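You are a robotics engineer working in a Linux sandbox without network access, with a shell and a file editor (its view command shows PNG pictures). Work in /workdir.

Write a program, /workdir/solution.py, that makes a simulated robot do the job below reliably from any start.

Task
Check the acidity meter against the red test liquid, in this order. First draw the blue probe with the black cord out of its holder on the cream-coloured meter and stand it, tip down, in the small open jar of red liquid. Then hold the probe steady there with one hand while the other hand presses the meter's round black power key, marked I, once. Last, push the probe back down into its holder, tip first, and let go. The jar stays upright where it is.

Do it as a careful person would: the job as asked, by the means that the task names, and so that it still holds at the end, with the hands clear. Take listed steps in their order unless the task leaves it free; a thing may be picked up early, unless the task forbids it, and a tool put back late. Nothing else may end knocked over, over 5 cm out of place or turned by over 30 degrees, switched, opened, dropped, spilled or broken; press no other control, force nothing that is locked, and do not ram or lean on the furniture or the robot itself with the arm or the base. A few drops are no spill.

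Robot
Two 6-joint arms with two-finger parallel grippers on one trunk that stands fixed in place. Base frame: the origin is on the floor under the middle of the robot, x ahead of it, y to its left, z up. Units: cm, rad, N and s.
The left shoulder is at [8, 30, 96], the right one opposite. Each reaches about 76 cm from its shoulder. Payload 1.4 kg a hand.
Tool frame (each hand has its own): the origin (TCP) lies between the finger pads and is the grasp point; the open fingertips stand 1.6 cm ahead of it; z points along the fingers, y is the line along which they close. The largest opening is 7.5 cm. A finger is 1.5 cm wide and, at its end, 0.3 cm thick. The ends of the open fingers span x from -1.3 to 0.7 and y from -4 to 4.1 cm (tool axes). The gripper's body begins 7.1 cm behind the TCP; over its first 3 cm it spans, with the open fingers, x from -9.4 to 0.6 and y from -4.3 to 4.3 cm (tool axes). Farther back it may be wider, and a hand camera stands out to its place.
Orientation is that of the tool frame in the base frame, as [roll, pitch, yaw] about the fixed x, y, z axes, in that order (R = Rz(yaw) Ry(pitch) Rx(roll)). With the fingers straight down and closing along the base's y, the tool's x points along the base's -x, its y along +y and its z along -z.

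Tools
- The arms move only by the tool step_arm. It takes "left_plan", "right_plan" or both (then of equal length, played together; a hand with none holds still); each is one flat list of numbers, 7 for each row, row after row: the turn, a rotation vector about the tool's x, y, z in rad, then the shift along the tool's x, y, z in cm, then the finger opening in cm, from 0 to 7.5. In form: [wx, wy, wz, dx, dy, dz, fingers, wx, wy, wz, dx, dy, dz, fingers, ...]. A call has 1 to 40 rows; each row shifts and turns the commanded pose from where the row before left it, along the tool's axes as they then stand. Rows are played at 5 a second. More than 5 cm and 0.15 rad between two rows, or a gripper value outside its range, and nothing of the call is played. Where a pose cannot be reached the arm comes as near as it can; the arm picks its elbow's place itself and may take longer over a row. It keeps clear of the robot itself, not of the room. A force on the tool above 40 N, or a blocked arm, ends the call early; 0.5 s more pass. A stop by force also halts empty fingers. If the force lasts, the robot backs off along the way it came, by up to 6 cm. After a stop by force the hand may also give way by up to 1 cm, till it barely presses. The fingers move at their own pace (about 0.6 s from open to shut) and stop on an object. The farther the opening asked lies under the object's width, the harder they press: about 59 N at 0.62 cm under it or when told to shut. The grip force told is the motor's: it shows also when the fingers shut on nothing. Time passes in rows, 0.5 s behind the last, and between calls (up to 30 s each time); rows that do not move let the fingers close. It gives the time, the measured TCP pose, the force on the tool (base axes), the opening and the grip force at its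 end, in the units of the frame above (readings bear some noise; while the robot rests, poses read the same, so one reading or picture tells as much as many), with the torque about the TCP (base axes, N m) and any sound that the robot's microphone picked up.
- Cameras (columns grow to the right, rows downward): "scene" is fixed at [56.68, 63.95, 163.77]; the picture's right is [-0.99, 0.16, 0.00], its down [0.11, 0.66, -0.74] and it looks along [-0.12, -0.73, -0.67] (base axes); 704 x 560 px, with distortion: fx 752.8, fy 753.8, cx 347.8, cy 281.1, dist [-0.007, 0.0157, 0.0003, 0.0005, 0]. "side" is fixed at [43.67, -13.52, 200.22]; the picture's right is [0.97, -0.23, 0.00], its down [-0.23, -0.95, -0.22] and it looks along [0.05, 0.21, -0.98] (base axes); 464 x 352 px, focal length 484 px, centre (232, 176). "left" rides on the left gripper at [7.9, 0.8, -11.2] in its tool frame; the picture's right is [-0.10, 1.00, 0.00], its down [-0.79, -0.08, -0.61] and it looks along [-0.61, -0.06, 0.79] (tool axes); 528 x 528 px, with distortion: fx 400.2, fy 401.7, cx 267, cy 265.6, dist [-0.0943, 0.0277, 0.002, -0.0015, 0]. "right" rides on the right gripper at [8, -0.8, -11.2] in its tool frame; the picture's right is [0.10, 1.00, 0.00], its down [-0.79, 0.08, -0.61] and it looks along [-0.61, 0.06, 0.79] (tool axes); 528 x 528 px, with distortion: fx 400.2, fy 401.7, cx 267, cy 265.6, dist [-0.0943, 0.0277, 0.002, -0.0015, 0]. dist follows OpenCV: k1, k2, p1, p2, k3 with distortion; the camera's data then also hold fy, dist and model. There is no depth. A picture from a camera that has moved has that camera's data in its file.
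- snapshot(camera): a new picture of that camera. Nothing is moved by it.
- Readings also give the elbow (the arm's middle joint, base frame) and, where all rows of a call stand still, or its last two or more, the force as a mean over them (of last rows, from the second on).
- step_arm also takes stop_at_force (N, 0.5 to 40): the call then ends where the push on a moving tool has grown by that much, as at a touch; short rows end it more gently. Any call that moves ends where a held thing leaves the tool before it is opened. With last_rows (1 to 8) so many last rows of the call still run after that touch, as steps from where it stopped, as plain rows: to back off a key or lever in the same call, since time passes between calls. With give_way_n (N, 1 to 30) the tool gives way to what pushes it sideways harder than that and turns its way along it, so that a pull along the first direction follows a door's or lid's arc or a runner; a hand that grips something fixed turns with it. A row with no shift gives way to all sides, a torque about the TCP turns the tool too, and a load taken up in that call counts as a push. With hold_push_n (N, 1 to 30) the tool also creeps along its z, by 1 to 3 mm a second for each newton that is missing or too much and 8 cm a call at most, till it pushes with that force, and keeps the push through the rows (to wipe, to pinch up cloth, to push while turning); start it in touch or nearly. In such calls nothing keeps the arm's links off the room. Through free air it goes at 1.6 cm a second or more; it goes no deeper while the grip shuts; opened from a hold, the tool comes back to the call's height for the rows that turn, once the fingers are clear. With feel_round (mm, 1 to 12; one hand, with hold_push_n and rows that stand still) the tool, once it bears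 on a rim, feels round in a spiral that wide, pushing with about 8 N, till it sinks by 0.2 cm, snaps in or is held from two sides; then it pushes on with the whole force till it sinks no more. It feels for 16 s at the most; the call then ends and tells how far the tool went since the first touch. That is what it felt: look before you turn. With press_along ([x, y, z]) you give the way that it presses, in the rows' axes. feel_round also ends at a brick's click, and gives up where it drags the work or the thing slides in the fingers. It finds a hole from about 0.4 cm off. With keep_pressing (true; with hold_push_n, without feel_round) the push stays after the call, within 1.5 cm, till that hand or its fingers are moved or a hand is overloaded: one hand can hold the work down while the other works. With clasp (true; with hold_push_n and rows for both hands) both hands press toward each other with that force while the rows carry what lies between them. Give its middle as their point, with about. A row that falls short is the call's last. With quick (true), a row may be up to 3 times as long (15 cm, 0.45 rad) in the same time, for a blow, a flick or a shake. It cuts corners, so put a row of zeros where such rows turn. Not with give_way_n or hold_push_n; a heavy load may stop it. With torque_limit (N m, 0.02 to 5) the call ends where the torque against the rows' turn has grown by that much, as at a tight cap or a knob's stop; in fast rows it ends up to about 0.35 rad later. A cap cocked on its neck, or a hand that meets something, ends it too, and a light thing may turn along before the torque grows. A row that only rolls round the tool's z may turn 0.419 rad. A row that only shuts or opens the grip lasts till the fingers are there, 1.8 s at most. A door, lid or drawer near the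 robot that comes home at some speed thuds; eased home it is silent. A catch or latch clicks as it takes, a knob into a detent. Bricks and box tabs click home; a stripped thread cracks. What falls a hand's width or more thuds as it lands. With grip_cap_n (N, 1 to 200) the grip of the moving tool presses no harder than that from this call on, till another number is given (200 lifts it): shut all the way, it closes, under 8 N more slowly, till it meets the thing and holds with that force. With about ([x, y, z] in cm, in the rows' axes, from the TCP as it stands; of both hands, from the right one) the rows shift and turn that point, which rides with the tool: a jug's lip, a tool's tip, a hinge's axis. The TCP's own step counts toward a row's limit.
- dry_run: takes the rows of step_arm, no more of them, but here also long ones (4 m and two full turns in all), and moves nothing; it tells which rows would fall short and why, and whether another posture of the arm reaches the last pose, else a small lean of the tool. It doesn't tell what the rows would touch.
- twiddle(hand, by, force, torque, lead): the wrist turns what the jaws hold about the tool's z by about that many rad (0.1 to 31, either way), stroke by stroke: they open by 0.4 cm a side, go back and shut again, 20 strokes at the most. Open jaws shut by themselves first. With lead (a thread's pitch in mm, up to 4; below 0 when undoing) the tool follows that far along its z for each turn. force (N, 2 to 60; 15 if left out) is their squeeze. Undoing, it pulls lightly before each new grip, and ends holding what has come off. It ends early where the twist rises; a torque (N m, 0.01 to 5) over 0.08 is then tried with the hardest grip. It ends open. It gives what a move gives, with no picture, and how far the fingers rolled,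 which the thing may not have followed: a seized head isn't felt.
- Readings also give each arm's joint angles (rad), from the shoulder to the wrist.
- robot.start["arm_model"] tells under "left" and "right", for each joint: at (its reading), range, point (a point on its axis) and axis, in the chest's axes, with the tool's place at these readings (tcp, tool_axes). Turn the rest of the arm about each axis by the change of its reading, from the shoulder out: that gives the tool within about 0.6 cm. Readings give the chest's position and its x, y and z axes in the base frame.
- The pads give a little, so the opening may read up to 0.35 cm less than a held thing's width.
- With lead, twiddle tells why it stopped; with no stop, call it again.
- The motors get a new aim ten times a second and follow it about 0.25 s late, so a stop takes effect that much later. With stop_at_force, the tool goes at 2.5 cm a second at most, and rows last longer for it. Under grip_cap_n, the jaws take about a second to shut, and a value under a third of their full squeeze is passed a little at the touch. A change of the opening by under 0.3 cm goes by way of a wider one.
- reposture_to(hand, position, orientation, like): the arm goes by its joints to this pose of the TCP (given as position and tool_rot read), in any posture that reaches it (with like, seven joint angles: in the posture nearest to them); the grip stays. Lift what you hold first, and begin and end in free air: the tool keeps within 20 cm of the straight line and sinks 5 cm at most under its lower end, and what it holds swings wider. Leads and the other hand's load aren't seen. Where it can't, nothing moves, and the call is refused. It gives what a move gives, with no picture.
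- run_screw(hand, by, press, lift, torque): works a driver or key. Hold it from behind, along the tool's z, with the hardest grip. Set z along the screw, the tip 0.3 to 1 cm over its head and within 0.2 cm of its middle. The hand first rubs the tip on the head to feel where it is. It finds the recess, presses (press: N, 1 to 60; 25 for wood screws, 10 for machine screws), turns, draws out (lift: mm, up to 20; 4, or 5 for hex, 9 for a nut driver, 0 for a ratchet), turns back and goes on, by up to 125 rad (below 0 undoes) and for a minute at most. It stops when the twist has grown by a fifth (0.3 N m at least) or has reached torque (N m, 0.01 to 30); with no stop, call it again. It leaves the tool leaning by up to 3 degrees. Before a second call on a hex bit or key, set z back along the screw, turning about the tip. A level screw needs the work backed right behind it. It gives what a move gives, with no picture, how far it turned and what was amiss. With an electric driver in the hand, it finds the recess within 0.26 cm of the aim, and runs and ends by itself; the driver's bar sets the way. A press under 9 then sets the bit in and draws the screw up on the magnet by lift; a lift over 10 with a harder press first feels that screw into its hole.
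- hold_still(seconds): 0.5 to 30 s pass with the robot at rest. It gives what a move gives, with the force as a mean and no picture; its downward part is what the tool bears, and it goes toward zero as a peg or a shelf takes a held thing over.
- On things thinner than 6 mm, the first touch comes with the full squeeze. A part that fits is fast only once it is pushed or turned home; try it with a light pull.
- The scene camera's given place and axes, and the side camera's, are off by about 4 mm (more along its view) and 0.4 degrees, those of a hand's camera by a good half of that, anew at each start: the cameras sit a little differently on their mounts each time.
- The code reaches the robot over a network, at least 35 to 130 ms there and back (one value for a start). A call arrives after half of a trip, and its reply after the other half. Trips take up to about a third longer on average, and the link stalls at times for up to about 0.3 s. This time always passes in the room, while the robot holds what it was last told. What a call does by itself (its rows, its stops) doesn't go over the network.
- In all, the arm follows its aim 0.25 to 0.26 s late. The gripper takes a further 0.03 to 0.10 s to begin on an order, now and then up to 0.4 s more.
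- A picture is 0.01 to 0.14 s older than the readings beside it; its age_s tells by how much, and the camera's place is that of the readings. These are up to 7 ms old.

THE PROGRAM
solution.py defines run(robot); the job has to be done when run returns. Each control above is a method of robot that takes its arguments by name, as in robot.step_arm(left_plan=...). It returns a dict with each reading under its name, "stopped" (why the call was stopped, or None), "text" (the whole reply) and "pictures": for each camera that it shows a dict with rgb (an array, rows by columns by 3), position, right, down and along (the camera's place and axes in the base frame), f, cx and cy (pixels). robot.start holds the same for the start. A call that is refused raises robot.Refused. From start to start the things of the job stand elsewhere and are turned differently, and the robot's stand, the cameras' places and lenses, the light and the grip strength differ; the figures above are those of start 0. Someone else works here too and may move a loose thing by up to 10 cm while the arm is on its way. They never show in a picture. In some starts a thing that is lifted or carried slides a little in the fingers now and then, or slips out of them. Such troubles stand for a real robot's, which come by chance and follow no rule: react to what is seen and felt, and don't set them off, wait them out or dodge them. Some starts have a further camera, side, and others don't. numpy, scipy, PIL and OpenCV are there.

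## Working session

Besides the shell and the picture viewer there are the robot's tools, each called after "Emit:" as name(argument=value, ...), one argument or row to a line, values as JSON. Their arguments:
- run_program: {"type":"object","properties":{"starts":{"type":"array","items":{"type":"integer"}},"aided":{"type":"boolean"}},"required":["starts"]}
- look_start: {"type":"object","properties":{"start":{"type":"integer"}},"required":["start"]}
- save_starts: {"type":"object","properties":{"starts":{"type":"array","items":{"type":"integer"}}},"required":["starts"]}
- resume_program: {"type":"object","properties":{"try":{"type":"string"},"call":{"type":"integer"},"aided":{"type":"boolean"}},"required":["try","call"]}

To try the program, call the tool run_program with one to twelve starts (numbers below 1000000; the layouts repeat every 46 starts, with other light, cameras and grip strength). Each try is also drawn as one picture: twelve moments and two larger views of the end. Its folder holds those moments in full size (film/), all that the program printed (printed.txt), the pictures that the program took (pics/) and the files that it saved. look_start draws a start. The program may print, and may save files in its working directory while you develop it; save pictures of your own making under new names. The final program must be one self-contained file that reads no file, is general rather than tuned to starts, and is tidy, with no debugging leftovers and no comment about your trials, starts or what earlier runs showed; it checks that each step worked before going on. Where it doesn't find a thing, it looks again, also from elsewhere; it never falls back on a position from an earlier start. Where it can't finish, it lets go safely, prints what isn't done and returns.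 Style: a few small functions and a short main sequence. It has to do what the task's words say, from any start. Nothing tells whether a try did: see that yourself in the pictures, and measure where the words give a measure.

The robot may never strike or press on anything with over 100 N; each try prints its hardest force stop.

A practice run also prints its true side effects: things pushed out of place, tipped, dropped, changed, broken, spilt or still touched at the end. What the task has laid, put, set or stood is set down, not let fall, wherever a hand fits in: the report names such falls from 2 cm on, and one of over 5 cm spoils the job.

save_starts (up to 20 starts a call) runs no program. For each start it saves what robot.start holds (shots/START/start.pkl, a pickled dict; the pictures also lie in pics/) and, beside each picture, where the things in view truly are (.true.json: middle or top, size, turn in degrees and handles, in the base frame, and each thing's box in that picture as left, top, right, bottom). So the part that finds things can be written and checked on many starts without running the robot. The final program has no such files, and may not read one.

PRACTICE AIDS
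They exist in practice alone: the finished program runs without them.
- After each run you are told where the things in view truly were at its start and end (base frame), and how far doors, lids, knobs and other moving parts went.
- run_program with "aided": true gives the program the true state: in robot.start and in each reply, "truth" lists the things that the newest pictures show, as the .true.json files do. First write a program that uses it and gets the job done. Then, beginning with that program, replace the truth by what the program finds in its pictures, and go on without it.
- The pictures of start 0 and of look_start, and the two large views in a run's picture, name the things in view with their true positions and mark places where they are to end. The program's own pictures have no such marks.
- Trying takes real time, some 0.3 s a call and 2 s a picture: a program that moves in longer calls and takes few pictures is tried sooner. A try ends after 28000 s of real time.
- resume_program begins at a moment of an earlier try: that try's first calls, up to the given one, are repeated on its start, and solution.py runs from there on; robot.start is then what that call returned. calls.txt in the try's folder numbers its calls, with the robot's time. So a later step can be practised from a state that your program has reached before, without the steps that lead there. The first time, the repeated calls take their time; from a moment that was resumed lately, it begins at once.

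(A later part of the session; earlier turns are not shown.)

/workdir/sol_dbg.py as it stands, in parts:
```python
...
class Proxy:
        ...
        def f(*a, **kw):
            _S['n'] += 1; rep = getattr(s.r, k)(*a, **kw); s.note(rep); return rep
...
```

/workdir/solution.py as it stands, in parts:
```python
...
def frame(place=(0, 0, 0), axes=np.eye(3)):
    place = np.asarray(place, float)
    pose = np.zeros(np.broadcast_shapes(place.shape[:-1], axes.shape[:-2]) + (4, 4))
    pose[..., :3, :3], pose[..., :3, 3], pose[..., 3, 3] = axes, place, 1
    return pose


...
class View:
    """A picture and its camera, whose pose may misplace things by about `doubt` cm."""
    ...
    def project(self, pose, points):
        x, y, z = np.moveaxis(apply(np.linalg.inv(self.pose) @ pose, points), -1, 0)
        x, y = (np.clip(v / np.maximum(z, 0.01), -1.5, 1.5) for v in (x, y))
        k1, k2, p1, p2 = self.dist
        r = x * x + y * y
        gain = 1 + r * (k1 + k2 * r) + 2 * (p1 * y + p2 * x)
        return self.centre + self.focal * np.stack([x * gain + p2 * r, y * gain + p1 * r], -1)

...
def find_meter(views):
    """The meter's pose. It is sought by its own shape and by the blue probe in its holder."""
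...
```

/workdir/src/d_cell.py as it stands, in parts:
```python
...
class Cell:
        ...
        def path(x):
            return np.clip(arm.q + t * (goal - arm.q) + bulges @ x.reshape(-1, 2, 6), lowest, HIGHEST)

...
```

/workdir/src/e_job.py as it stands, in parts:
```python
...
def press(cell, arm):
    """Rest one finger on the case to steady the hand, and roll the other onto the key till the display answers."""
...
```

```bash
cd /workdir && sed -n 860,1135p solution.py
```

```text
def take(cell, arm, style):
    """Grasp the standing probe while the other hand watches. A narrow grip at the fingers' ends is made anew."""
    helper = cell.other(arm)
    cell.watch(helper, sights(cell, cell.probe[:3, 3]), 0.35 * arm.side)
    find_probe(cell, cell.look(helper))
    arm.fingers(AJAR)
    for deeper in (0, 0.45, 0.45, 0.9):
        held = approach(cell, arm, np.subtract(style, (0, deeper, 0)))
        arm.fingers(0)
        arm.held, cell.probe = held, None
        if (1.37 if style[1] - deeper > 0.25 else 1.15) < arm.gap < 1.8:
            return
        let_go(cell, arm)
    raise Trouble('the fingers miss the probe')


def let_go(cell, arm):
    """Open the fingers, draw them back and see how the probe has come to rest."""
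    if arm.held is not None:
        cell.probe, arm.held = arm.probe(), None
    arm.fingers(AJAR)
    way = cell.choose(arm, lambda x: arm.tool() @ backed(x[:, 0], (3.5, 7)), [1.2], anyway=True)[0]
    arm.follow(arm.joints(way)[0], 1.2)
    with suppress(Trouble):
        find_probe(cell, cell.look(arm, cell.other(arm)))


def slide(cell, arm, stages):
    """Move the held probe along the holder, through these of its DEPTHS, without turning it."""
    probe = arm.probe()
    spin = np.arctan2(probe[1, 0], probe[0, 0]) - arm.heading(cell.meter[:3, 3])
    arm.follow(arm.joints(way_into_holder(cell, arm, spin, 0)[stages])[0], 0.9)


def lift_out(cell, arm):
    """Draw the held probe up out of the holder or the jar, till its tip is seen to be clear."""
    probe, rim = arm.probe(), BENCH + HOLDER_RIM
    if in_holder(cell, probe):
        slide(cell, arm, np.flatnonzero(DEPTHS < max(0, rim - probe[2, 3] - 1.5))[::-1])
    else:
        arm.glide(frame((rim + 1.3 - probe[2, 3]) * Z) @ arm.tool())
    for _ in range(4):
        arm.level(arm.held[:3, 3], rim + 2.4, 0.6)
        if see_held(cell, arm)[2, 3] > rim + 1.2:
            return
    raise Trouble('the probe does not come clear')


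def carry(cell, arm, way, place, aside=0.0):
    """Carry the probe over the place that a way leads into, and set the other hand to watch it there."""
    if arm.probe()[2, 3] < BENCH + HOLDER_RIM + 0.5:
        lift_out(cell, arm)
    cell.rest(cell.other(arm))
    cell.travel(arm, arm.above(way(cell, arm)[0], 2.5))
    cell.watch(cell.other(arm), sights(cell, place), aside)


def line_up(cell, arm, way, mouth, within):
    """Bring the probe's tip right over a mouth(), in the pose that the way into it begins with."""
    for _ in range(9):
        probe = see_held(cell, arm)
        tip, start = probe[:3, 3] - mouth(), way(cell, arm)[0]
        off, tilt = np.hypot(*tip[:2]), np.linalg.norm(probe[:3, 2] - (start @ arm.held)[:3, 2])
        if off < within and tilt < 0.08 and 0.2 < tip[2] < 2.2:
            return arm.centre(arm.held[:3, 3], mouth(), within / 1.7)
        if off > 2.5:
            carry(cell, arm, way, mouth())
            continue
        if off > 1.0 or tilt > 0.08:
            arm.glide(frame(1.2 * Z) @ start)
        elif tip[2] > 2.2:
            arm.centre(arm.held[:3, 3], mouth(), within)
        arm.level(arm.held[:3, 3], mouth()[2] + 1.2, 0.5)
        arm.centre(arm.held[:3, 3], mouth(), within / 2.5)
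    if off > 2 * within:
        raise Trouble('the probe does not come into line')


def settle_in_jar(cell, arm, way):
    arm.follow(arm.joints(way)[0], 0.9)
    arm.level(arm.held[:3, 3], BENCH + JAR_FLOOR - 0.2, 0.2, falling=True)
    if not in_jar(cell, see_held(cell, arm, False), JAR_RIM - 1.6):
        raise Trouble('the probe does not stand in the jar')


def stand_in_jar(cell, arm):
    """Carry the probe over the jar and lower it to the jar's floor."""
    for aside in (0, -0.5, 0.5):
        carry(cell, arm, way_into_jar, cell.jar[:3, 3], aside)
        line_up(cell, arm, way_into_jar, lambda: apply(cell.jar, JAR_RIM * Z), 0.7)
        if cell.jar_seen:
            return settle_in_jar(cell, arm, way_into_jar(cell, arm))
    raise Trouble('the jar is not to be seen')


def hold_in_jar(cell, arm, style):
    """Take the probe that stands in the jar, and set it upright in the jar's middle."""
    take(cell, arm, style)
    down = way_into_jar(cell, arm)[-1]
    arm.glide(frame(0.8 * Z) @ down, 0.7)
    settle_in_jar(cell, arm, down[None])


def enter_holder(cell, arm, aim):
    """Lower the probe's tip into the holder's mouth; tells whether it went in, and else lifts it again."""
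    def mouth():
        place = cell.meter[:3, 3]
        return place + apply(about(Z, arm.heading(place)), (*aim, HOLDER_RIM))
    line_up(cell, arm, way_into_holder, mouth, 0.2)
    if not cell.meter_seen:
        cell.watch(cell.other(arm), sights(cell, mouth()), RANDOM.uniform(-0.5, 0.5))
        return False
    arm.level(arm.held[:3, 3], mouth()[2] - 1.7)
    if in_holder(cell, see_held(cell, arm, False), 0.8):
        return True
    arm.level(arm.held[:3, 3], mouth()[2] + 1.2)
    return False


def stand_in_holder(cell, arm):
    """Carry the probe to its holder and push it down in."""
    carry(cell, arm, way_into_holder, cell.meter[:3, 3])
    if not any(enter_holder(cell, arm, aim) for aim in AIMS):
        raise Trouble('the probe does not go into its holder')
    slide(cell, arm, DEPTHS > 2)
    for short in (0.4, 0.7, 0.9):
        arm.level(arm.held[:3, 3], BENCH + HOLDER_FLOOR - 0.05, 0.15, falling=True)
        if in_holder(cell, see_held(cell, arm, False), HOME - short):
            return
        arm.centre(arm.held[:3, 3], cell.meter[:3, 3], 0.2)
    raise Trouble('the probe does not go home')


def steady(cell):
    """Have the left hand hold the probe, if that stands alone in the jar."""
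    if cell.probe is not None and in_jar(cell, cell.probe):
        hold_in_jar(cell, cell.left, cell.style if cell.carrier is cell.left else ANY_GRIP)


def fetch(cell):
    """Take the probe with the hand that suits the holder best, and draw it out of the holder or the jar."""
    cell.carrier, cell.style = choose_carrier(cell)
    (hold_in_jar if in_jar(cell, cell.probe) else take)(cell, cell.carrier, cell.style)
    lift_out(cell, cell.carrier)


# ---------------------------------------------------------------- the key

def hover(cell, arm):
    """Bring the hand over the power key, where its camera sees the display; tells whether that is on."""
    for _ in range(4):
        key = apply(cell.meter, FACE[:3, 3])
        cell.travel(arm, arm.above(on_key(cell, arm), 6))
        view = cell.look(arm)[0]
        if cell.meter_seen and np.linalg.norm(apply(cell.meter, FACE[:3, 3]) - key) < 0.4:
            return is_on(view, cell.meter)
    raise Trouble('the power key is not to be seen')


def press(cell, arm):
    """Rest one finger on the case to steady the hand, and roll the other onto the key till the display answers."""
    def tips(tool):  # the height of the pressing finger, and where the resting one is
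        return apply(np.linalg.inv(cell.meter @ FACE) @ tool, TIPS).reshape(-1, 6)[:, [2, 4, 5]]

    def roll(down, rows=1):
        return 'click' in arm.steer([3, 4, 5], tips, [-down, 0, 0], rows)
    pose = on_key(cell, arm)
    rest = apply(pose, TIPS[1])
    arm.follow([arm.above(pose, 1.2)], 1.2)
    arm.centre(TIPS[1], rest)
    arm.lower(apply(arm.tool(), TIPS[1])[2] - rest[2] + 1.8)
    since_click = int(roll(tips(arm.tool())[0] @ (1, 0, -1) - 0.22, 4))
    for _ in range(25):
        if since_click > 2 or is_on(cell.glance(arm), cell.meter) != cell.was_on:
            break
        since_click += roll(0.015) or since_click > 0
    roll(-0.35)
    arm.lower(-5)


def press_key(cell, arm):
    """Press the power key once, and leave the meter time for its reading."""
    arm.fingers(2.2)
    for _ in range(4):
        on = hover(cell, arm)
        cell.was_on = on if cell.was_on is None else cell.was_on
        if on != cell.was_on:
            return cell.robot.hold_still(seconds=6)
        press(cell, arm)
    raise Trouble('the power key does not answer')


# ---------------------------------------------------------------- the job

def survey(cell):
    """Find the meter, the jar and the probe, and calibrate both arms on the meter."""
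    cell.meter = cell.seek(find_meter)
    cell.probe = cell.meter @ frame(HOLDER_FLOOR * Z)
    cell.jar = cell.seek(lambda views: find_jar(views, cell.meter @ frame(-22 * X), 32)[0])
    cell.withdraw()
    for arm in (cell.left, cell.right):
        for aside in (-0.3, 0.3):
            cell.watch(arm, apply(cell.meter, np.vstack([CASE, DISPLAY])), aside)
            cell.look(arm)
        cell.rest(arm)
        if not arm.sightings:
            raise Trouble(f'the {arm.name} camera does not find the meter')


def measure(cell):
    """Stand the probe in the red liquid, and hold it there with the left hand while the right presses the key."""
    if not in_jar(cell, cell.probe):
        fetch(cell)
        stand_in_jar(cell, cell.carrier)
        if cell.carrier is cell.right or not COLLAR < np.linalg.inv(cell.left.held)[2, 3] < GRIP + 0.8:
            let_go(cell, cell.carrier)
    steady(cell)
    if cell.left.held is None:
        raise Trouble('the probe has not stayed in the jar')
    press_key(cell, cell.right)


def put_back(cell):
    """Push the probe back into its holder."""
    steady(cell)
    if cell.left.held is not None:
        cell.watch(cell.right, sights(cell, cell.jar[:3, 3]))
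        (lift_out if cell.carrier is cell.left else let_go)(cell, cell.left)
    if cell.probe is not None and not is_home(cell):
        fetch(cell)
    if cell.probe is None:
        stand_in_holder(cell, cell.carrier)
        let_go(cell, cell.carrier)
    clear_hands(cell)
    if not is_home(cell):
        raise Trouble('the probe has not stayed in its holder')


def clear_hands(cell):
    """Let go of the probe where it stands safely, draw both arms back and see where the probe is."""
    for arm in (cell.left, cell.right):
        if arm.held is not None:
            arm.fingers(0)
            for stand in (stand_in_jar, stand_in_holder):
                if arm.gap > 0.7 and not (in_jar(cell, arm.probe(), 0) or in_holder(cell, arm.probe(), 0.5)):
                    with suppress(Trouble):
                        stand(cell, arm)
            if arm.gap > 0.7 and arm.probe()[2, 3] > BENCH + 1.4:
                arm.level(arm.held[:3, 3], BENCH + JAR_FLOOR)
        if arm.held is not None or at_probe(cell, arm):
            let_go(cell, arm)
    for arm in (cell.carrier or cell.left, cell.left, cell.right):
        cell.rest(arm)
    if cell.jar is not None:
        cell.seek(lambda views: find_probe(cell, views))


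def attempt(cell, step, what):
    """Try a step up to three times, with cleared hands after each failure; tells whether it worked."""
    for _ in range(3):
        try:
            step(cell)
            return True
        except Exception as trouble:
            why = trouble
        with suppress(Exception):
            clear_hands(cell)
    print(f'Not done: {what} ({why}).')
    return False


def run(robot):
    cell = Cell(robot)
    if attempt(cell, survey, 'the whole job'):
        attempt(cell, measure, 'the reading in the red liquid')
        attempt(cell, put_back, 'putting the probe back')
```

```bash
cd /workdir && cat > endsheet.py <<'EOF'
"""Contact sheet: the display in the last hand picture at the key, and the meter in the last scene picture."""
import sys, glob, json, re, cv2, numpy as np
import solution as S
run=sys.argv[1]
def load(f):
    d=json.load(open(f[:-4]+'.json')); d['rgb']=cv2.cvtColor(cv2.imread(f),cv2.COLOR_BGR2RGB); return d
tiles=[]
for d in sorted(glob.glob(f'runs/{run}_start*')):
    sc=sorted(glob.glob(d+'/pics/*_scene.png'))
    first,last=load(sc[0]),load(sc[-1])
    v=S.View(last,0.7)
    try: m=S.find_meter([v])
    except Exception as e:
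        try:
            sd=sorted(glob.glob(d+'/pics/*_side.png')); m=S.find_meter([S.View(load(sd[-1]),0.7)])
        except Exception: m=S.frame((68.5,0,90))
    c=v.project(m,np.array([[0,-4,7.]]))[0]
    row=[]
    for p in (first,last):
        im=cv2.getRectSubPix(p['rgb'],(110,130),(float(c[0]),float(c[1])))
        row.append(cv2.resize(im,None,fx=2,fy=2,interpolation=cv2.INTER_CUBIC))
    t=np.hstack(row).copy(); cv2.putText(t,d[-4:],(4,18),0,0.6,(255,255,0),2); tiles.append(t)
while len(tiles)%3: tiles.append(tiles[0]*0)
sheet=np.vstack([np.hstack(tiles[i:i+3]) for i in range(0,len(tiles),3)])
cv2.imwrite(f'end_{run}.png',sheet[...,::-1])
EOF
export OMP_NUM_THREADS=1 OPENBLAS_NUM_THREADS=1; time python endsheet.py 040
```

```text
real	0m13.332s
user	0m12.765s
sys	0m0.204s
```

View /workdir/end_040.png

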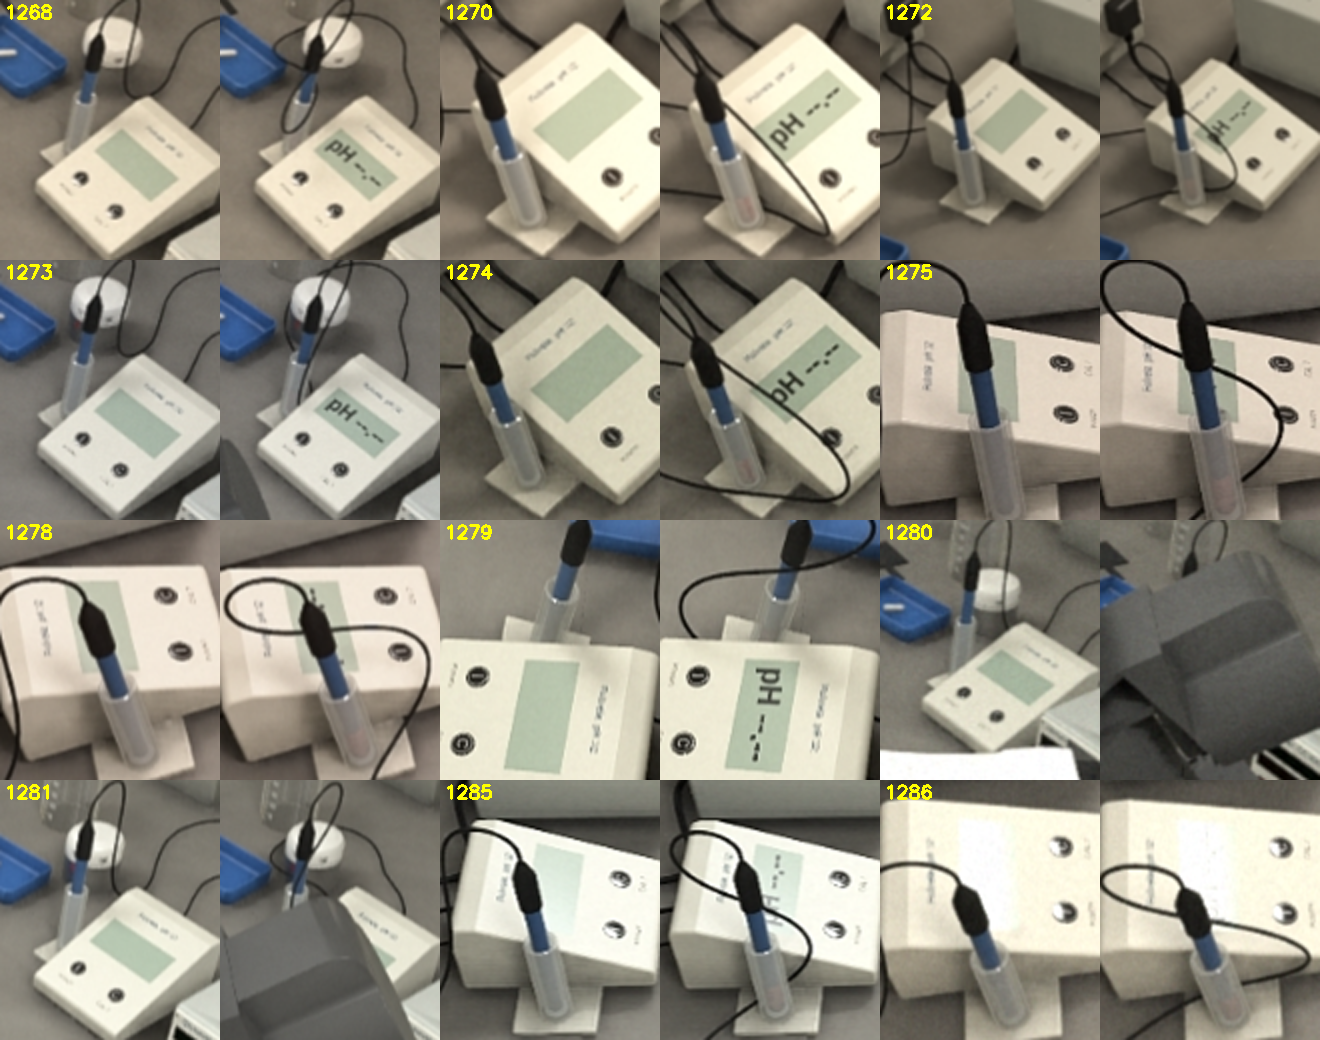

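```bash
cd /workdir && grep -n -B6 -A2 hold_still runs/040_start1280/calls.txt | cut -c1-160; ls runs/040_start1280/pics/*.png | tr '\n' ' ' | sed 's#runs/040_start1280/pics/##g'
```

```text
103-103 172.6 s step_arm
104-104 176.4 s step_arm
105-105 178.0 s step_arm
106-106 178.0 s snapshot
107-107 178.1 s snapshot
108-108 178.2 s snapshot
109:109 185.4 s hold_still
110-110 192.1 s step_arm
111-111 194.2 s step_arm
000_left.png 000_right.png 000_scene.png 000_side.png 001_scene.png 002_side.png 003_scene.png 004_side.png 010_left.png 011_scene.png 012_side.png 014_left.png 015_scene.png 016_side.png 021_right.png 022_scene.png 023_side.png 025_right.png 026_scene.png 027_side.png 032_right.png 033_scene.png 034_side.png 038_left.png 039_right.png 040_scene.png 041_side.png 052_left.png 053_right.png 054_scene.png 055_side.png 062_left.png 063_right.png 064_scene.png 065_side.png 072_left.png 073_right.png 074_scene.png 075_side.png 082_left.png 083_right.png 084_scene.png 085_side.png 089_right.png 090_scene.png 091_side.png 098_right.png 100_right.png 102_right.png 104_right.png 106_right.png 108_right.png 111_right.png 113_right.png 115_right.png 117_right.png 119_right.png 125_right.png 126_scene.png 127_side.png 134_left.png 135_right.png 136_scene.png 137_side.png 142_left.png 143_right.png 144_scene.png 145_side.png 153_left.png 154_right.png 155_scene.png 156_side.png 163_left.png 164_right.png 165_scene.png 166_side.png 171_left.png 172_right.png 174_scene.png 175_side.png 178_left.png 179_right.png 180_scene.png 181_side.png 184_left.png 185_right.png 186_scene.png 187_side.png 191_scene.png 192_side.png 
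```

```bash
cd /workdir && cat > keysheet.py <<'EOF'
"""Contact sheet: the right hand's picture and the scene picture just after the key press."""
import sys, glob, os, re, cv2, numpy as np
run=sys.argv[1]; tiles=[]
for d in sorted(glob.glob(f'runs/{run}_start*')):
    names=sorted(os.path.basename(f) for f in glob.glob(d+'/pics/*.png'))
    cams=[n[4:-4] for n in names]
    runs=[i for i in range(4,len(cams)-2) if cams[i-1]==cams[i]=='right' and cams[i+1]=='scene']
    i=runs[-1]
    a,b=cv2.imread(f'{d}/pics/{names[i]}'),cv2.imread(f'{d}/pics/{names[i+1]}')
    t=np.hstack([cv2.resize(a,(290,290),interpolation=cv2.INTER_AREA),cv2.resize(b,(364,290),interpolation=cv2.INTER_AREA)])
    cv2.putText(t,d[-4:]+' '+names[i][:3],(4,18),0,0.6,(0,255,255),2); tiles.append(t)
while len(tiles)%3: tiles.append(tiles[0]*0)
cv2.imwrite(f'key_{run}.png',np.vstack([np.hstack(tiles[i:i+3]) for i in range(0,len(tiles),3)]))
EOF
python keysheet.py 040
```

```text
(no output)
```

View /workdir/key_040.png

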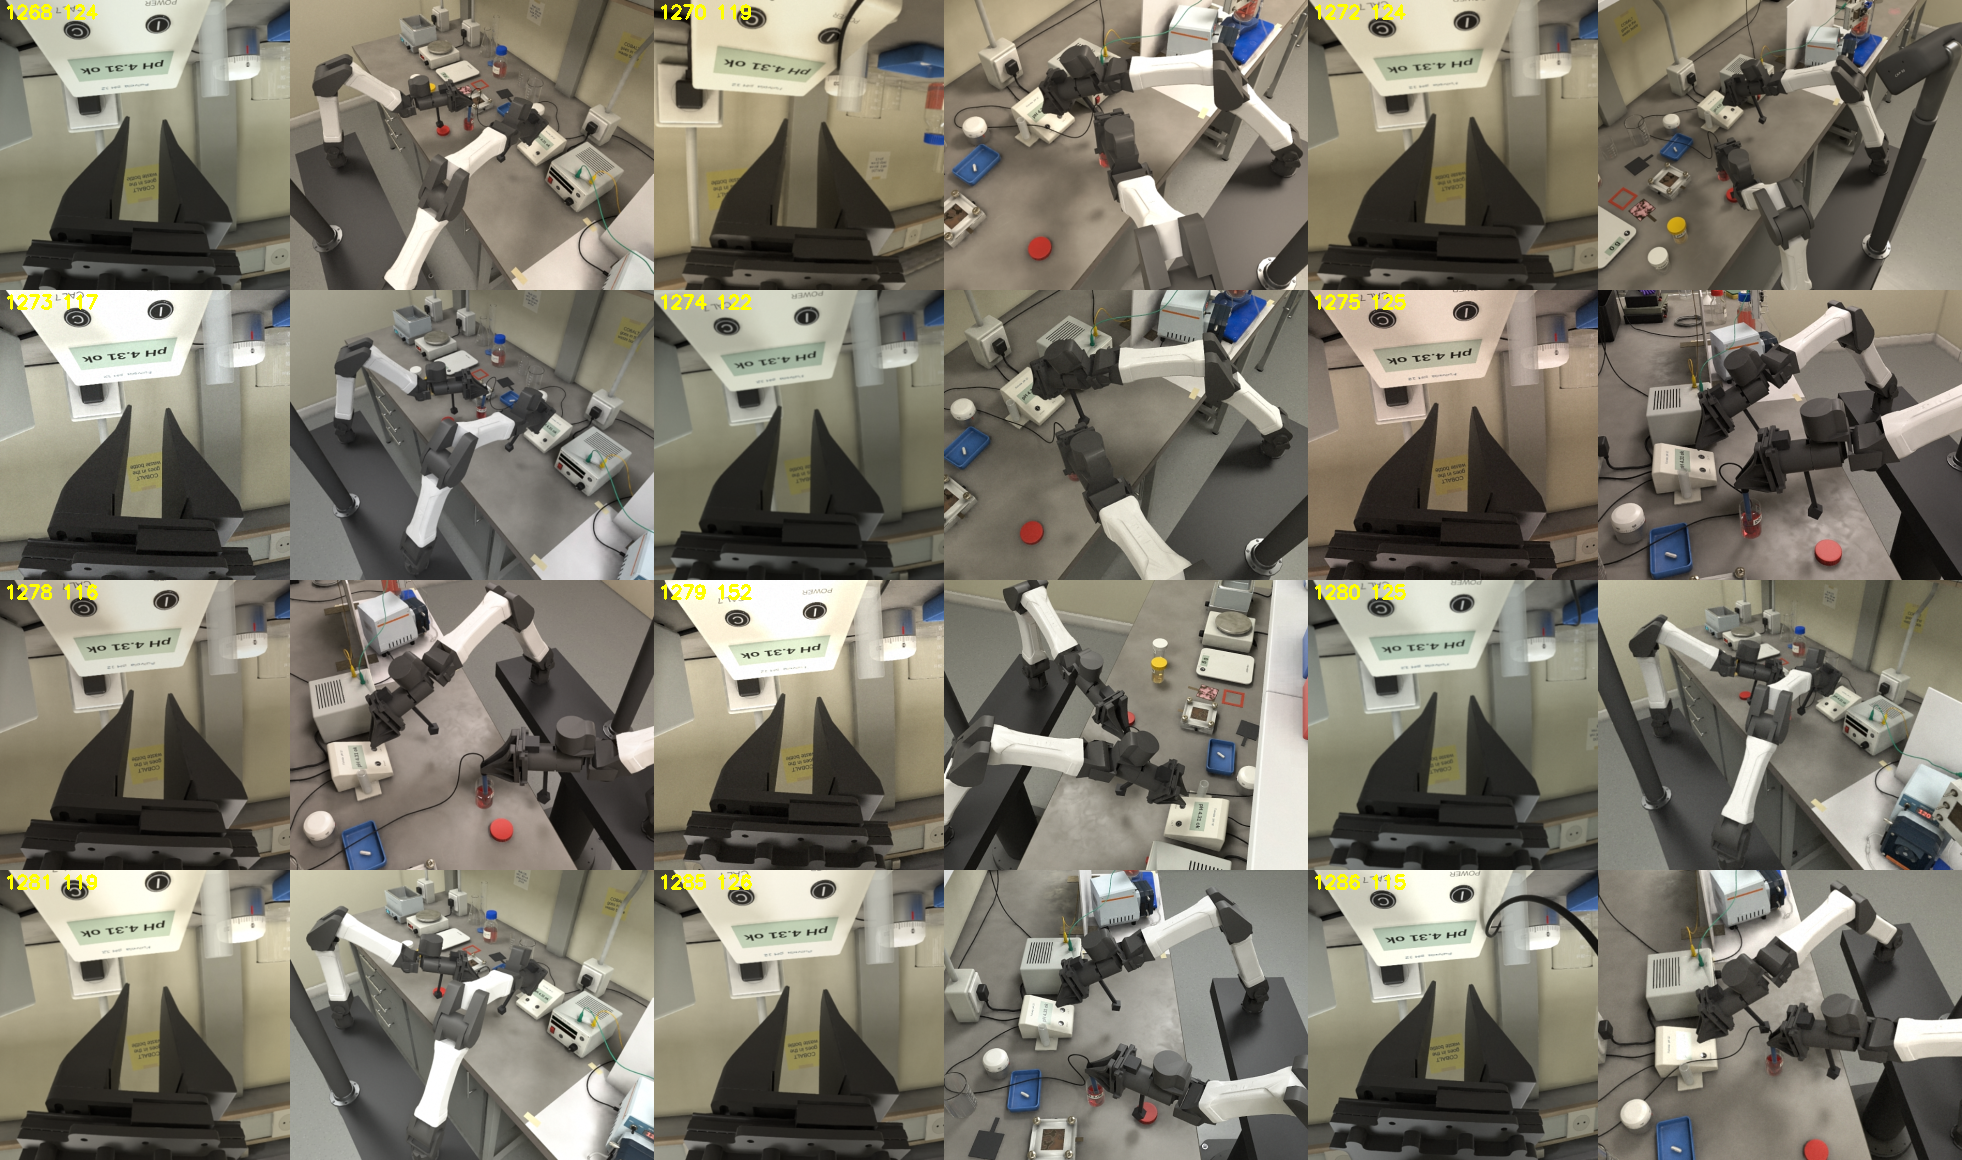

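Emit:
run_program(
  starts=[1290,1291,1292,1293,1295,1297,1299,1304,1311,1313,1315,1317],
)

```text
start 1290: the program ran to its end; ended at 375 s after 224 calls; force stops 0; side effects: none; picture: runs/041_start1290/film.png
truly, at the start (base frame, cm): meter probe middle [68.5, -12.4, 98.5], turned -90.0 degrees; red buffer jar middle [46.8, -10.6, 93.7], turned 31.0 degrees; meter power key middle [64.5, -17.5, 93.4], slid to -0.0 (shut 0.0, open 0.2); probe holder top [68.5, -12.4, 90.9], turned -90.0 degrees; yellow screw cap middle [47.0, 30.0, 97.1], turned -90.0 degrees; white screw cap middle [45.0, 40.0, 97.1], turned -90.0 degrees; yellow buffer jar middle [47.0, 30.0, 93.7], turned -90.0 degrees; sample jar middle [45.0, 40.0, 93.7], turned -90.0 degrees; red screw cap middle [42.0, 9.0, 90.7], turned -90.0 degrees; green test lead middle [53.6, -56.7, 109.5]; thumb nut middle [59.5, 20.0, 93.3], turned -90.0 degrees; bench scale tare button middle [61.1, 37.6, 91.9], slid to -0.0 (shut 0.0, open 0.2); peristaltic pump middle [46.4, -72.0, 98.2], turned -73.0 degrees; thumb nut middle [59.5, 12.0, 93.3], turned -90.0 degrees; salt-crusted titanium electrode middle [62.7, 28.8, 90.0], turned -98.0 degrees; tube fitting middle [63.5, 21.0, 91.2], turned -90.0 degrees
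truly, at the end (base frame, cm): meter probe middle [68.7, -12.3, 98.5], turned -108.0 degrees; red buffer jar middle [46.8, -10.6, 93.7], turned 32.0 degrees; meter power key middle [64.6, -17.4, 93.4], slid to -0.0 (shut 0.0, open 0.2); probe holder top [68.6, -12.3, 90.9], turned -90.0 degrees; white screw cap middle [45.0, 40.0, 97.1], turned -90.0 degrees; sample jar middle [45.0, 40.0, 93.7], turned -90.0 degrees; yellow screw cap middle [47.0, 30.0, 97.1], turned -90.0 degrees; green test lead middle [53.6, -56.7, 109.5]; yellow buffer jar middle [47.0, 30.0, 93.7], turned -90.0 degrees; tube clamp lever middle [37.4, -68.5, 101.0], turned to -0.0 degrees (shut 0.0, open 70.0); pump direction switch middle [41.3, -69.5, 103.9], turned to 0.0 degrees (shut -25.0, open 25.0); pump inlet tube middle [36.5, -67.2, 93.3]; tube connector middle [34.7, -67.9, 90.7], turned -52.0 degrees; counter zero key middle [60.0, -44.2, 98.3], slid to -0.0 (shut 0.0, open 0.2); green banana plug middle [62.7, -40.2, 102.5], turned -90.0 degrees; current knob middle [59.1, -43.0, 93.6], turned to 0.0 degrees (shut 0.0, open 270.0)
truly, parts that move: meter power key slides from 0 (shut) to 2 (open) mm: -0 at the start, -0 to 0.7 on the way, -0 at the end; bench scale tare button slides from 0 (shut) to 2 (open) mm: -0 at the start, -0 to -0 on the way, -0 at the end; counter zero key slides from 0 (shut) to 2 (open) mm: -0 at the start, -0 to -0 on the way, -0 at the end; current knob turns from 0 (shut) to 270 (open) degrees: 0 at the start, 0 to 0 on the way, 0 at the end; output key slides from 0 (shut) to 2 (open) mm: -0 at the start, -0 to -0 on the way, -0 at the end; supply power switch turns from -12 (shut) to 12 (open) degrees: -12 at the start, -12 to -12 on the way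, -12 at the end; calibration key slides from 0 (shut) to 2 (open) mm: -0 at the start, -0 to -0 on the way, -0 at the end; dial turns from 0 (shut) to 355 (open) degrees: 0 at the start, 0 to 0 on the way, -0 at the end

start 1291: the program ran to its end; ended at 409 s after 236 calls; force stops 0; side effects: none; picture: runs/041_start1291/film.png
truly, at the start (base frame, cm): meter probe middle [78.5, -2.4, 98.5], turned -90.0 degrees; red buffer jar middle [44.4, 5.5, 93.7], turned -151.0 degrees; meter power key middle [74.5, -7.5, 93.4], slid to -0.0 (shut 0.0, open 0.2); probe holder top [78.5, -2.4, 90.9], turned -90.0 degrees; red screw cap middle [52.0, 19.0, 90.7], turned -90.0 degrees; yellow buffer jar middle [57.0, 40.0, 93.7], turned -90.0 degrees; yellow screw cap middle [57.0, 40.0, 97.1], turned -90.0 degrees; sample jar middle [55.0, 50.0, 93.7], turned -90.0 degrees; white screw cap middle [55.0, 50.0, 97.1], turned -90.0 degrees; tube clamp lever middle [47.4, -58.5, 101.0], turned to -0.0 degrees (shut 0.0, open 70.0); thumb nut middle [69.5, 30.0, 93.3], turned -90.0 degrees; current knob middle [69.1, -33.0, 93.6], turned to 0.0 degrees (shut 0.0, open 270.0); thumb nut middle [69.5, 22.0, 93.3], turned -90.0 degrees; supply power switch middle [69.8, -23.8, 93.5], turned to -12.0 degrees (shut -12.0, open 12.0); stained titanium electrode middle [71.6, 26.0, 92.2], turned -90.0 degrees; green test lead middle [63.6, -46.7, 109.5]
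truly, at the end (base frame, cm): meter probe middle [78.4, -2.3, 98.5], turned -118.0 degrees; red buffer jar middle [44.5, 5.5, 93.7], turned -151.0 degrees; meter power key middle [74.5, -7.6, 93.4], slid to -0.0 (shut 0.0, open 0.2); probe holder top [78.3, -2.4, 90.9], turned -88.0 degrees; tube clamp lever middle [47.4, -58.5, 101.0], turned to -0.0 degrees (shut 0.0, open 70.0); pump direction switch middle [51.3, -59.5, 103.9], turned to 0.0 degrees (shut -25.0, open 25.0); pump inlet tube middle [46.5, -57.2, 93.3]; tube connector middle [44.7, -57.9, 90.7], turned -52.0 degrees; white screw cap middle [55.0, 50.0, 97.1], turned -90.0 degrees; yellow screw cap middle [57.0, 40.0, 97.1], turned -90.0 degrees; pump track shoe middle [48.4, -64.5, 99.5], slid to -0.0 (shut 0.0, open 0.6); sample jar middle [55.0, 50.0, 93.7], turned -90.0 degrees; yellow buffer jar middle [57.0, 40.0, 93.7], turned -90.0 degrees; green crocodile clip middle [53.8, -65.4, 118.7], turned -90.0 degrees; pump rotor middle [48.7, -64.4, 96.2], turned to 0.0 degrees (shut 0.0, open 360.0); flow cell middle [50.1, -69.7, 114.3], turned -90.0 degrees
truly, parts that move: meter power key slides from 0 (shut) to 2 (open) mm: -0 at the start, -0 to 0.8 on the way, -0 at the end; tube clamp lever turns from 0 (shut) to 70 (open) degrees: -0 at the start, -0 to -0 on the way, -0 at the end; current knob turns from 0 (shut) to 270 (open) degrees: 0 at the start, 0 to 0 on the way, 0 at the end; supply power switch turns from -12 (shut) to 12 (open) degrees: -12 at the start, -12 to -12 on the way, -12 at the end; pump speed knob turns from 0 (shut) to 270 (open) degrees: 135 at the start, 135 to 135 on the way, 135 at the end; calibration key slides from 0 (shut) to 2 (open) mm: -0 at the start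, -0 to -0 on the way, -0 at the end; dial turns from 0 (shut) to 355 (open) degrees: 0 at the start, 0 to 0 on the way, -0 at the end; output key slides from 0 (shut) to 2 (open) mm: -0 at the start, -0 to -0 on the way, -0 at the end

start 1292: the program ran to its end; ended at 377 s after 211 calls; force stops 0; side effects: none; picture: runs/041_start1292/film.png
truly, at the start (base frame, cm): meter probe middle [73.5, -7.4, 98.5], turned -90.0 degrees; red buffer jar middle [60.6, -1.9, 93.7], turned 102.0 degrees; meter power key middle [69.5, -12.5, 93.4], slid to -0.0 (shut 0.0, open 0.2); probe holder top [73.5, -7.4, 90.9], turned -90.0 degrees; yellow buffer jar middle [52.0, 35.0, 93.7], turned -90.0 degrees; red screw cap middle [47.0, 14.0, 90.7], turned -90.0 degrees; yellow screw cap middle [52.0, 35.0, 97.1], turned -90.0 degrees; sample jar middle [50.0, 45.0, 93.7], turned -90.0 degrees; white screw cap middle [50.0, 45.0, 97.1], turned -90.0 degrees; thumb nut middle [64.5, 25.0, 93.3], turned -90.0 degrees; supply power switch middle [64.8, -28.8, 93.5], turned to -12.0 degrees (shut -12.0, open 12.0); current knob middle [64.1, -38.0, 93.6], turned to 0.0 degrees (shut 0.0, open 270.0); output key middle [65.0, -32.4, 93.6], slid to -0.0 (shut 0.0, open 0.2); thumb nut middle [64.5, 17.0, 93.3], turned -90.0 degrees; bench scale tare button middle [66.1, 42.6, 91.9], slid to -0.0 (shut 0.0, open 0.2); tube fitting middle [68.5, 26.0, 91.2], turned -90.0 degrees
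truly, at the end (base frame, cm): meter probe middle [73.3, -7.4, 98.5], turned -92.0 degrees; red buffer jar middle [60.6, -1.9, 93.7], turned 102.0 degrees; meter power key middle [69.6, -12.4, 93.4], slid to -0.0 (shut 0.0, open 0.2); probe holder top [73.5, -7.3, 90.9], turned -90.0 degrees; white screw cap middle [50.0, 45.0, 97.1], turned -90.0 degrees; tube clamp lever middle [42.4, -63.5, 101.0], turned to -0.0 degrees (shut 0.0, open 70.0); yellow screw cap middle [52.0, 35.0, 97.1], turned -90.0 degrees; sample jar middle [50.0, 45.0, 93.7], turned -90.0 degrees; pump direction switch middle [46.3, -64.5, 103.9], turned to 0.0 degrees (shut -25.0, open 25.0); pump inlet tube middle [41.5, -62.2, 93.3]; yellow buffer jar middle [52.0, 35.0, 93.7], turned -90.0 degrees; tube connector middle [39.7, -62.9, 90.7], turned -52.0 degrees; green test lead middle [58.6, -51.7, 109.5]; pump track shoe middle [43.4, -69.5, 99.5], slid to -0.0 (shut 0.0, open 0.6); green crocodile clip middle [48.8, -70.4, 118.7], turned -90.0 degrees; pump rotor middle [43.7, -69.4, 96.2], turned to 0.0 degrees (shut 0.0, open 360.0)
truly, parts that move: meter power key slides from 0 (shut) to 2 (open) mm: -0 at the start, -0 to 0.6 on the way, -0 at the end; supply power switch turns from -12 (shut) to 12 (open) degrees: -12 at the start, -12 to -12 on the way, -12 at the end; current knob turns from 0 (shut) to 270 (open) degrees: 0 at the start, 0 to 0 on the way, 0 at the end; output key slides from 0 (shut) to 2 (open) mm: -0 at the start, -0 to -0 on the way, -0 at the end; bench scale tare button slides from 0 (shut) to 2 (open) mm: -0 at the start, -0 to -0 on the way, -0 at the end; calibration key slides from 0 (shut) to 2 (open) mm: -0 at the start, -0 to -0 on the way, -0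 at the end; pump speed knob turns from 0 (shut) to 270 (open) degrees: 135 at the start, 135 to 135 on the way, 135 at the end; dial turns from 0 (shut) to 355 (open) degrees: 0 at the start, 0 to 0 on the way, -0 at the end

start 1293: the program ran to its end; ended at 551 s after 317 calls; force stops 0; side effects: probe was not pressed home; picture: runs/041_start1293/film.png
truly, at the start (base frame, cm): meter probe middle [78.5, -2.4, 98.5], turned -90.0 degrees; red buffer jar middle [45.4, -2.0, 93.7], turned 90.0 degrees; meter power key middle [74.5, -7.5, 93.4], slid to -0.0 (shut 0.0, open 0.2); probe holder top [78.5, -2.4, 90.9], turned -90.0 degrees; red screw cap middle [52.0, 19.0, 90.7], turned -90.0 degrees; yellow buffer jar middle [57.0, 40.0, 93.7], turned -90.0 degrees; yellow screw cap middle [57.0, 40.0, 97.1], turned -90.0 degrees; sample jar middle [55.0, 50.0, 93.7], turned -90.0 degrees; white screw cap middle [55.0, 50.0, 97.1], turned -90.0 degrees; tube clamp lever middle [47.4, -58.5, 101.0], turned to -0.0 degrees (shut 0.0, open 70.0); current knob middle [69.1, -33.0, 93.6], turned to 0.0 degrees (shut 0.0, open 270.0); thumb nut middle [69.5, 30.0, 93.3], turned -90.0 degrees; supply power switch middle [69.8, -23.8, 93.5], turned to -12.0 degrees (shut -12.0, open 12.0); thumb nut middle [69.5, 22.0, 93.3], turned -90.0 degrees; green test lead middle [63.6, -46.7, 109.5]; peristaltic pump middle [56.4, -62.0, 98.2], turned -73.0 degrees
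truly, at the end (base frame, cm): meter probe middle [55.5, -10.8, 90.7], turned 114.0 degrees; red buffer jar middle [45.4, -2.0, 93.7], turned 90.0 degrees; meter power key middle [74.4, -8.4, 93.4], slid to -0.0 (shut 0.0, open 0.2); probe holder top [77.8, -2.9, 90.9], turned -84.0 degrees; tube clamp lever middle [47.4, -58.5, 101.0], turned to -0.0 degrees (shut 0.0, open 70.0); pump direction switch middle [51.3, -59.5, 103.9], turned to 0.0 degrees (shut -25.0, open 25.0); pump inlet tube middle [46.5, -57.2, 93.3]; tube connector middle [44.7, -57.9, 90.7], turned -52.0 degrees; white screw cap middle [55.0, 50.0, 97.1], turned -90.0 degrees; pump track shoe middle [48.4, -64.5, 99.5], slid to -0.0 (shut 0.0, open 0.6); yellow screw cap middle [57.0, 40.0, 97.1], turned -90.0 degrees; green crocodile clip middle [53.8, -65.4, 118.7], turned -90.0 degrees; pump rotor middle [48.7, -64.4, 96.2], turned to 0.0 degrees (shut 0.0, open 360.0); sample jar middle [55.0, 50.0, 93.7], turned -90.0 degrees; flow cell middle [50.1, -69.7, 114.3], turned -90.0 degrees; yellow buffer jar middle [57.0, 40.0, 93.7], turned -90.0 degrees
truly, parts that move: meter power key slides from 0 (shut) to 2 (open) mm: -0 at the start, -0 to 0.7 on the way, -0 at the end; tube clamp lever turns from 0 (shut) to 70 (open) degrees: -0 at the start, -0 to -0 on the way, -0 at the end; current knob turns from 0 (shut) to 270 (open) degrees: 0 at the start, 0 to 0 on the way, 0 at the end; supply power switch turns from -12 (shut) to 12 (open) degrees: -12 at the start, -12 to -12 on the way, -12 at the end; pump speed knob turns from 0 (shut) to 270 (open) degrees: 135 at the start, 135 to 135 on the way, 135 at the end; calibration key slides from 0 (shut) to 2 (open) mm: -0 at the start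, -0 to -0 on the way, -0 at the end; dial turns from 0 (shut) to 355 (open) degrees: 0 at the start, 0 to 0 on the way, 0 at the end; output key slides from 0 (shut) to 2 (open) mm: -0 at the start, -0 to -0 on the way, -0 at the end
Not done: putting the probe back (the probe is not to be seen).

start 1295: the program ran to its end; ended at 407 s after 239 calls; force stops 0; side effects: none; picture: runs/041_start1295/film.png
truly, at the start (base frame, cm): meter probe middle [78.5, -2.4, 98.5], turned -90.0 degrees; red buffer jar middle [49.3, 6.2, 93.7], turned 41.0 degrees; meter power key middle [74.5, -7.5, 93.4], slid to -0.0 (shut 0.0, open 0.2); probe holder top [78.5, -2.4, 90.9], turned -90.0 degrees; red screw cap middle [52.0, 19.0, 90.7], turned -90.0 degrees; yellow buffer jar middle [57.0, 40.0, 93.7], turned -90.0 degrees; yellow screw cap middle [57.0, 40.0, 97.1], turned -90.0 degrees; sample jar middle [55.0, 50.0, 93.7], turned -90.0 degrees; white screw cap middle [55.0, 50.0, 97.1], turned -90.0 degrees; tube clamp lever middle [47.4, -58.5, 101.0], turned to -0.0 degrees (shut 0.0, open 70.0); current knob middle [69.1, -33.0, 93.6], turned to 0.0 degrees (shut 0.0, open 270.0); thumb nut middle [69.5, 30.0, 93.3], turned -90.0 degrees; output key middle [70.0, -27.4, 93.6], slid to -0.0 (shut 0.0, open 0.2); supply power switch middle [69.8, -23.8, 93.5], turned to -12.0 degrees (shut -12.0, open 12.0); thumb nut middle [69.5, 22.0, 93.3], turned -90.0 degrees; counter zero key middle [70.0, -34.2, 98.3], slid to -0.0 (shut 0.0, open 0.2)
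truly, at the end (base frame, cm): meter probe middle [78.9, -2.1, 98.5], turned -121.0 degrees; red buffer jar middle [49.5, 6.3, 93.7], turned 40.0 degrees; meter power key middle [74.6, -7.2, 93.4], slid to -0.0 (shut 0.0, open 0.2); probe holder top [78.7, -2.2, 90.9], turned -92.0 degrees; tube clamp lever middle [47.4, -58.5, 101.0], turned to -0.0 degrees (shut 0.0, open 70.0); pump inlet tube middle [46.5, -57.2, 93.3]; tube connector middle [44.7, -57.9, 90.7], turned -52.0 degrees; white screw cap middle [55.0, 50.0, 97.1], turned -90.0 degrees; pump track shoe middle [48.4, -64.5, 99.5], slid to -0.0 (shut 0.0, open 0.6); yellow screw cap middle [57.0, 40.0, 97.1], turned -90.0 degrees; pump rotor middle [48.7, -64.4, 96.2], turned to 0.0 degrees (shut 0.0, open 360.0); green crocodile clip middle [53.8, -65.4, 118.7], turned -90.0 degrees; sample jar middle [55.0, 50.0, 93.7], turned -90.0 degrees; yellow buffer jar middle [57.0, 40.0, 93.7], turned -90.0 degrees; flow cell middle [50.1, -69.7, 114.3], turned -90.0 degrees; green test lead middle [63.6, -46.7, 109.5]
truly, parts that move: meter power key slides from 0 (shut) to 2 (open) mm: -0 at the start, -0 to 0.8 on the way, -0 at the end; tube clamp lever turns from 0 (shut) to 70 (open) degrees: -0 at the start, -0 to -0 on the way, -0 at the end; current knob turns from 0 (shut) to 270 (open) degrees: 0 at the start, 0 to 0 on the way, 0 at the end; output key slides from 0 (shut) to 2 (open) mm: -0 at the start, -0 to -0 on the way, -0 at the end; supply power switch turns from -12 (shut) to 12 (open) degrees: -12 at the start, -12 to -12 on the way, -12 at the end; counter zero key slides from 0 (shut) to 2 (open) mm: -0 at the start, -0 to -0 on the way, -0 at the end; pump speed knob turns from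 0 (shut) to 270 (open) degrees: 135 at the start, 135 to 135 on the way, 135 at the end; calibration key slides from 0 (shut) to 2 (open) mm: -0 at the start, -0 to -0 on the way, -0 at the end

start 1297: the program ran to its end; ended at 395 s after 229 calls; force stops 0; side effects: none; picture: runs/041_start1297/film.png
truly, at the start (base frame, cm): meter probe middle [73.5, -7.4, 98.5], turned -90.0 degrees; red buffer jar middle [57.5, 2.2, 93.7], turned -172.0 degrees; meter power key middle [69.5, -12.5, 93.4], slid to -0.0 (shut 0.0, open 0.2); probe holder top [73.5, -7.4, 90.9], turned -90.0 degrees; yellow buffer jar middle [52.0, 35.0, 93.7], turned -90.0 degrees; red screw cap middle [47.0, 14.0, 90.7], turned -90.0 degrees; yellow screw cap middle [52.0, 35.0, 97.1], turned -90.0 degrees; sample jar middle [50.0, 45.0, 93.7], turned -90.0 degrees; white screw cap middle [50.0, 45.0, 97.1], turned -90.0 degrees; supply power switch middle [64.8, -28.8, 93.5], turned to -12.0 degrees (shut -12.0, open 12.0); current knob middle [64.1, -38.0, 93.6], turned to 0.0 degrees (shut 0.0, open 270.0); output key middle [65.0, -32.4, 93.6], slid to -0.0 (shut 0.0, open 0.2); thumb nut middle [64.5, 25.0, 93.3], turned -90.0 degrees; counter zero key middle [65.0, -39.2, 98.3], slid to -0.0 (shut 0.0, open 0.2); thumb nut middle [64.5, 17.0, 93.3], turned -90.0 degrees; bench scale tare button middle [66.1, 42.6, 91.9], slid to -0.0 (shut 0.0, open 0.2)
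truly, at the end (base frame, cm): meter probe middle [73.3, -7.3, 98.5], turned -82.0 degrees; red buffer jar middle [57.5, 2.2, 93.7], turned -172.0 degrees; meter power key middle [69.5, -12.5, 93.4], slid to -0.0 (shut 0.0, open 0.2); probe holder top [73.4, -7.4, 90.9], turned -89.0 degrees; white screw cap middle [50.0, 45.0, 97.1], turned -90.0 degrees; tube clamp lever middle [42.4, -63.5, 101.0], turned to -0.0 degrees (shut 0.0, open 70.0); yellow screw cap middle [52.0, 35.0, 97.1], turned -90.0 degrees; sample jar middle [50.0, 45.0, 93.7], turned -90.0 degrees; pump direction switch middle [46.3, -64.5, 103.9], turned to 0.0 degrees (shut -25.0, open 25.0); pump inlet tube middle [41.5, -62.2, 93.3]; yellow buffer jar middle [52.0, 35.0, 93.7], turned -90.0 degrees; tube connector middle [39.7, -62.9, 90.7], turned -52.0 degrees; green test lead middle [58.6, -51.7, 109.5]; pump track shoe middle [43.4, -69.5, 99.5], slid to -0.0 (shut 0.0, open 0.6); green crocodile clip middle [48.8, -70.4, 118.7], turned -90.0 degrees; pump rotor middle [43.7, -69.4, 96.2], turned to 0.0 degrees (shut 0.0, open 360.0)
truly, parts that move: meter power key slides from 0 (shut) to 2 (open) mm: -0 at the start, -0 to 0.7 on the way, -0 at the end; supply power switch turns from -12 (shut) to 12 (open) degrees: -12 at the start, -12 to -12 on the way, -12 at the end; current knob turns from 0 (shut) to 270 (open) degrees: 0 at the start, 0 to 0 on the way, 0 at the end; output key slides from 0 (shut) to 2 (open) mm: -0 at the start, -0 to -0 on the way, -0 at the end; counter zero key slides from 0 (shut) to 2 (open) mm: -0 at the start, -0 to -0 on the way, -0 at the end; bench scale tare button slides from 0 (shut) to 2 (open) mm: -0 at the start, -0 to -0 on the way, -0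 at the end; calibration key slides from 0 (shut) to 2 (open) mm: -0 at the start, -0 to -0 on the way, -0 at the end; dial turns from 0 (shut) to 355 (open) degrees: 0 at the start, 0 to 0 on the way, -0 at the end

start 1299: the program ran to its end; ended at 386 s after 212 calls; force stops 0; side effects: none; picture: runs/041_start1299/film.png
truly, at the start (base frame, cm): meter probe middle [73.5, -7.4, 98.5], turned -90.0 degrees; red buffer jar middle [60.1, -2.9, 93.7], turned -131.0 degrees; meter power key middle [69.5, -12.5, 93.4], slid to -0.0 (shut 0.0, open 0.2); probe holder top [73.5, -7.4, 90.9], turned -90.0 degrees; yellow buffer jar middle [52.0, 35.0, 93.7], turned -90.0 degrees; red screw cap middle [47.0, 14.0, 90.7], turned -90.0 degrees; yellow screw cap middle [52.0, 35.0, 97.1], turned -90.0 degrees; sample jar middle [50.0, 45.0, 93.7], turned -90.0 degrees; white screw cap middle [50.0, 45.0, 97.1], turned -90.0 degrees; supply power switch middle [64.8, -28.8, 93.5], turned to -12.0 degrees (shut -12.0, open 12.0); thumb nut middle [64.5, 25.0, 93.3], turned -90.0 degrees; current knob middle [64.1, -38.0, 93.6], turned to 0.0 degrees (shut 0.0, open 270.0); output key middle [65.0, -32.4, 93.6], slid to -0.0 (shut 0.0, open 0.2); thumb nut middle [64.5, 17.0, 93.3], turned -90.0 degrees; counter zero key middle [65.0, -39.2, 98.3], slid to -0.0 (shut 0.0, open 0.2); tube clamp lever middle [42.4, -63.5, 101.0], turned to -0.0 degrees (shut 0.0, open 70.0)
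truly, at the end (base frame, cm): meter probe middle [73.4, -7.4, 98.5], turned -102.0 degrees; red buffer jar middle [60.1, -2.9, 93.7], turned -131.0 degrees; meter power key middle [69.5, -12.5, 93.4], slid to -0.0 (shut 0.0, open 0.2); probe holder top [73.5, -7.4, 90.9], turned -90.0 degrees; white screw cap middle [50.0, 45.0, 97.1], turned -90.0 degrees; tube clamp lever middle [42.4, -63.5, 101.0], turned to -0.0 degrees (shut 0.0, open 70.0); yellow screw cap middle [52.0, 35.0, 97.1], turned -90.0 degrees; sample jar middle [50.0, 45.0, 93.7], turned -90.0 degrees; pump direction switch middle [46.3, -64.5, 103.9], turned to 0.0 degrees (shut -25.0, open 25.0); pump inlet tube middle [41.5, -62.2, 93.3]; yellow buffer jar middle [52.0, 35.0, 93.7], turned -90.0 degrees; tube connector middle [39.7, -62.9, 90.7], turned -52.0 degrees; green test lead middle [58.6, -51.7, 109.5]; pump track shoe middle [43.4, -69.5, 99.5], slid to -0.0 (shut 0.0, open 0.6); green crocodile clip middle [48.8, -70.4, 118.7], turned -90.0 degrees; pump rotor middle [43.7, -69.4, 96.2], turned to 0.0 degrees (shut 0.0, open 360.0)
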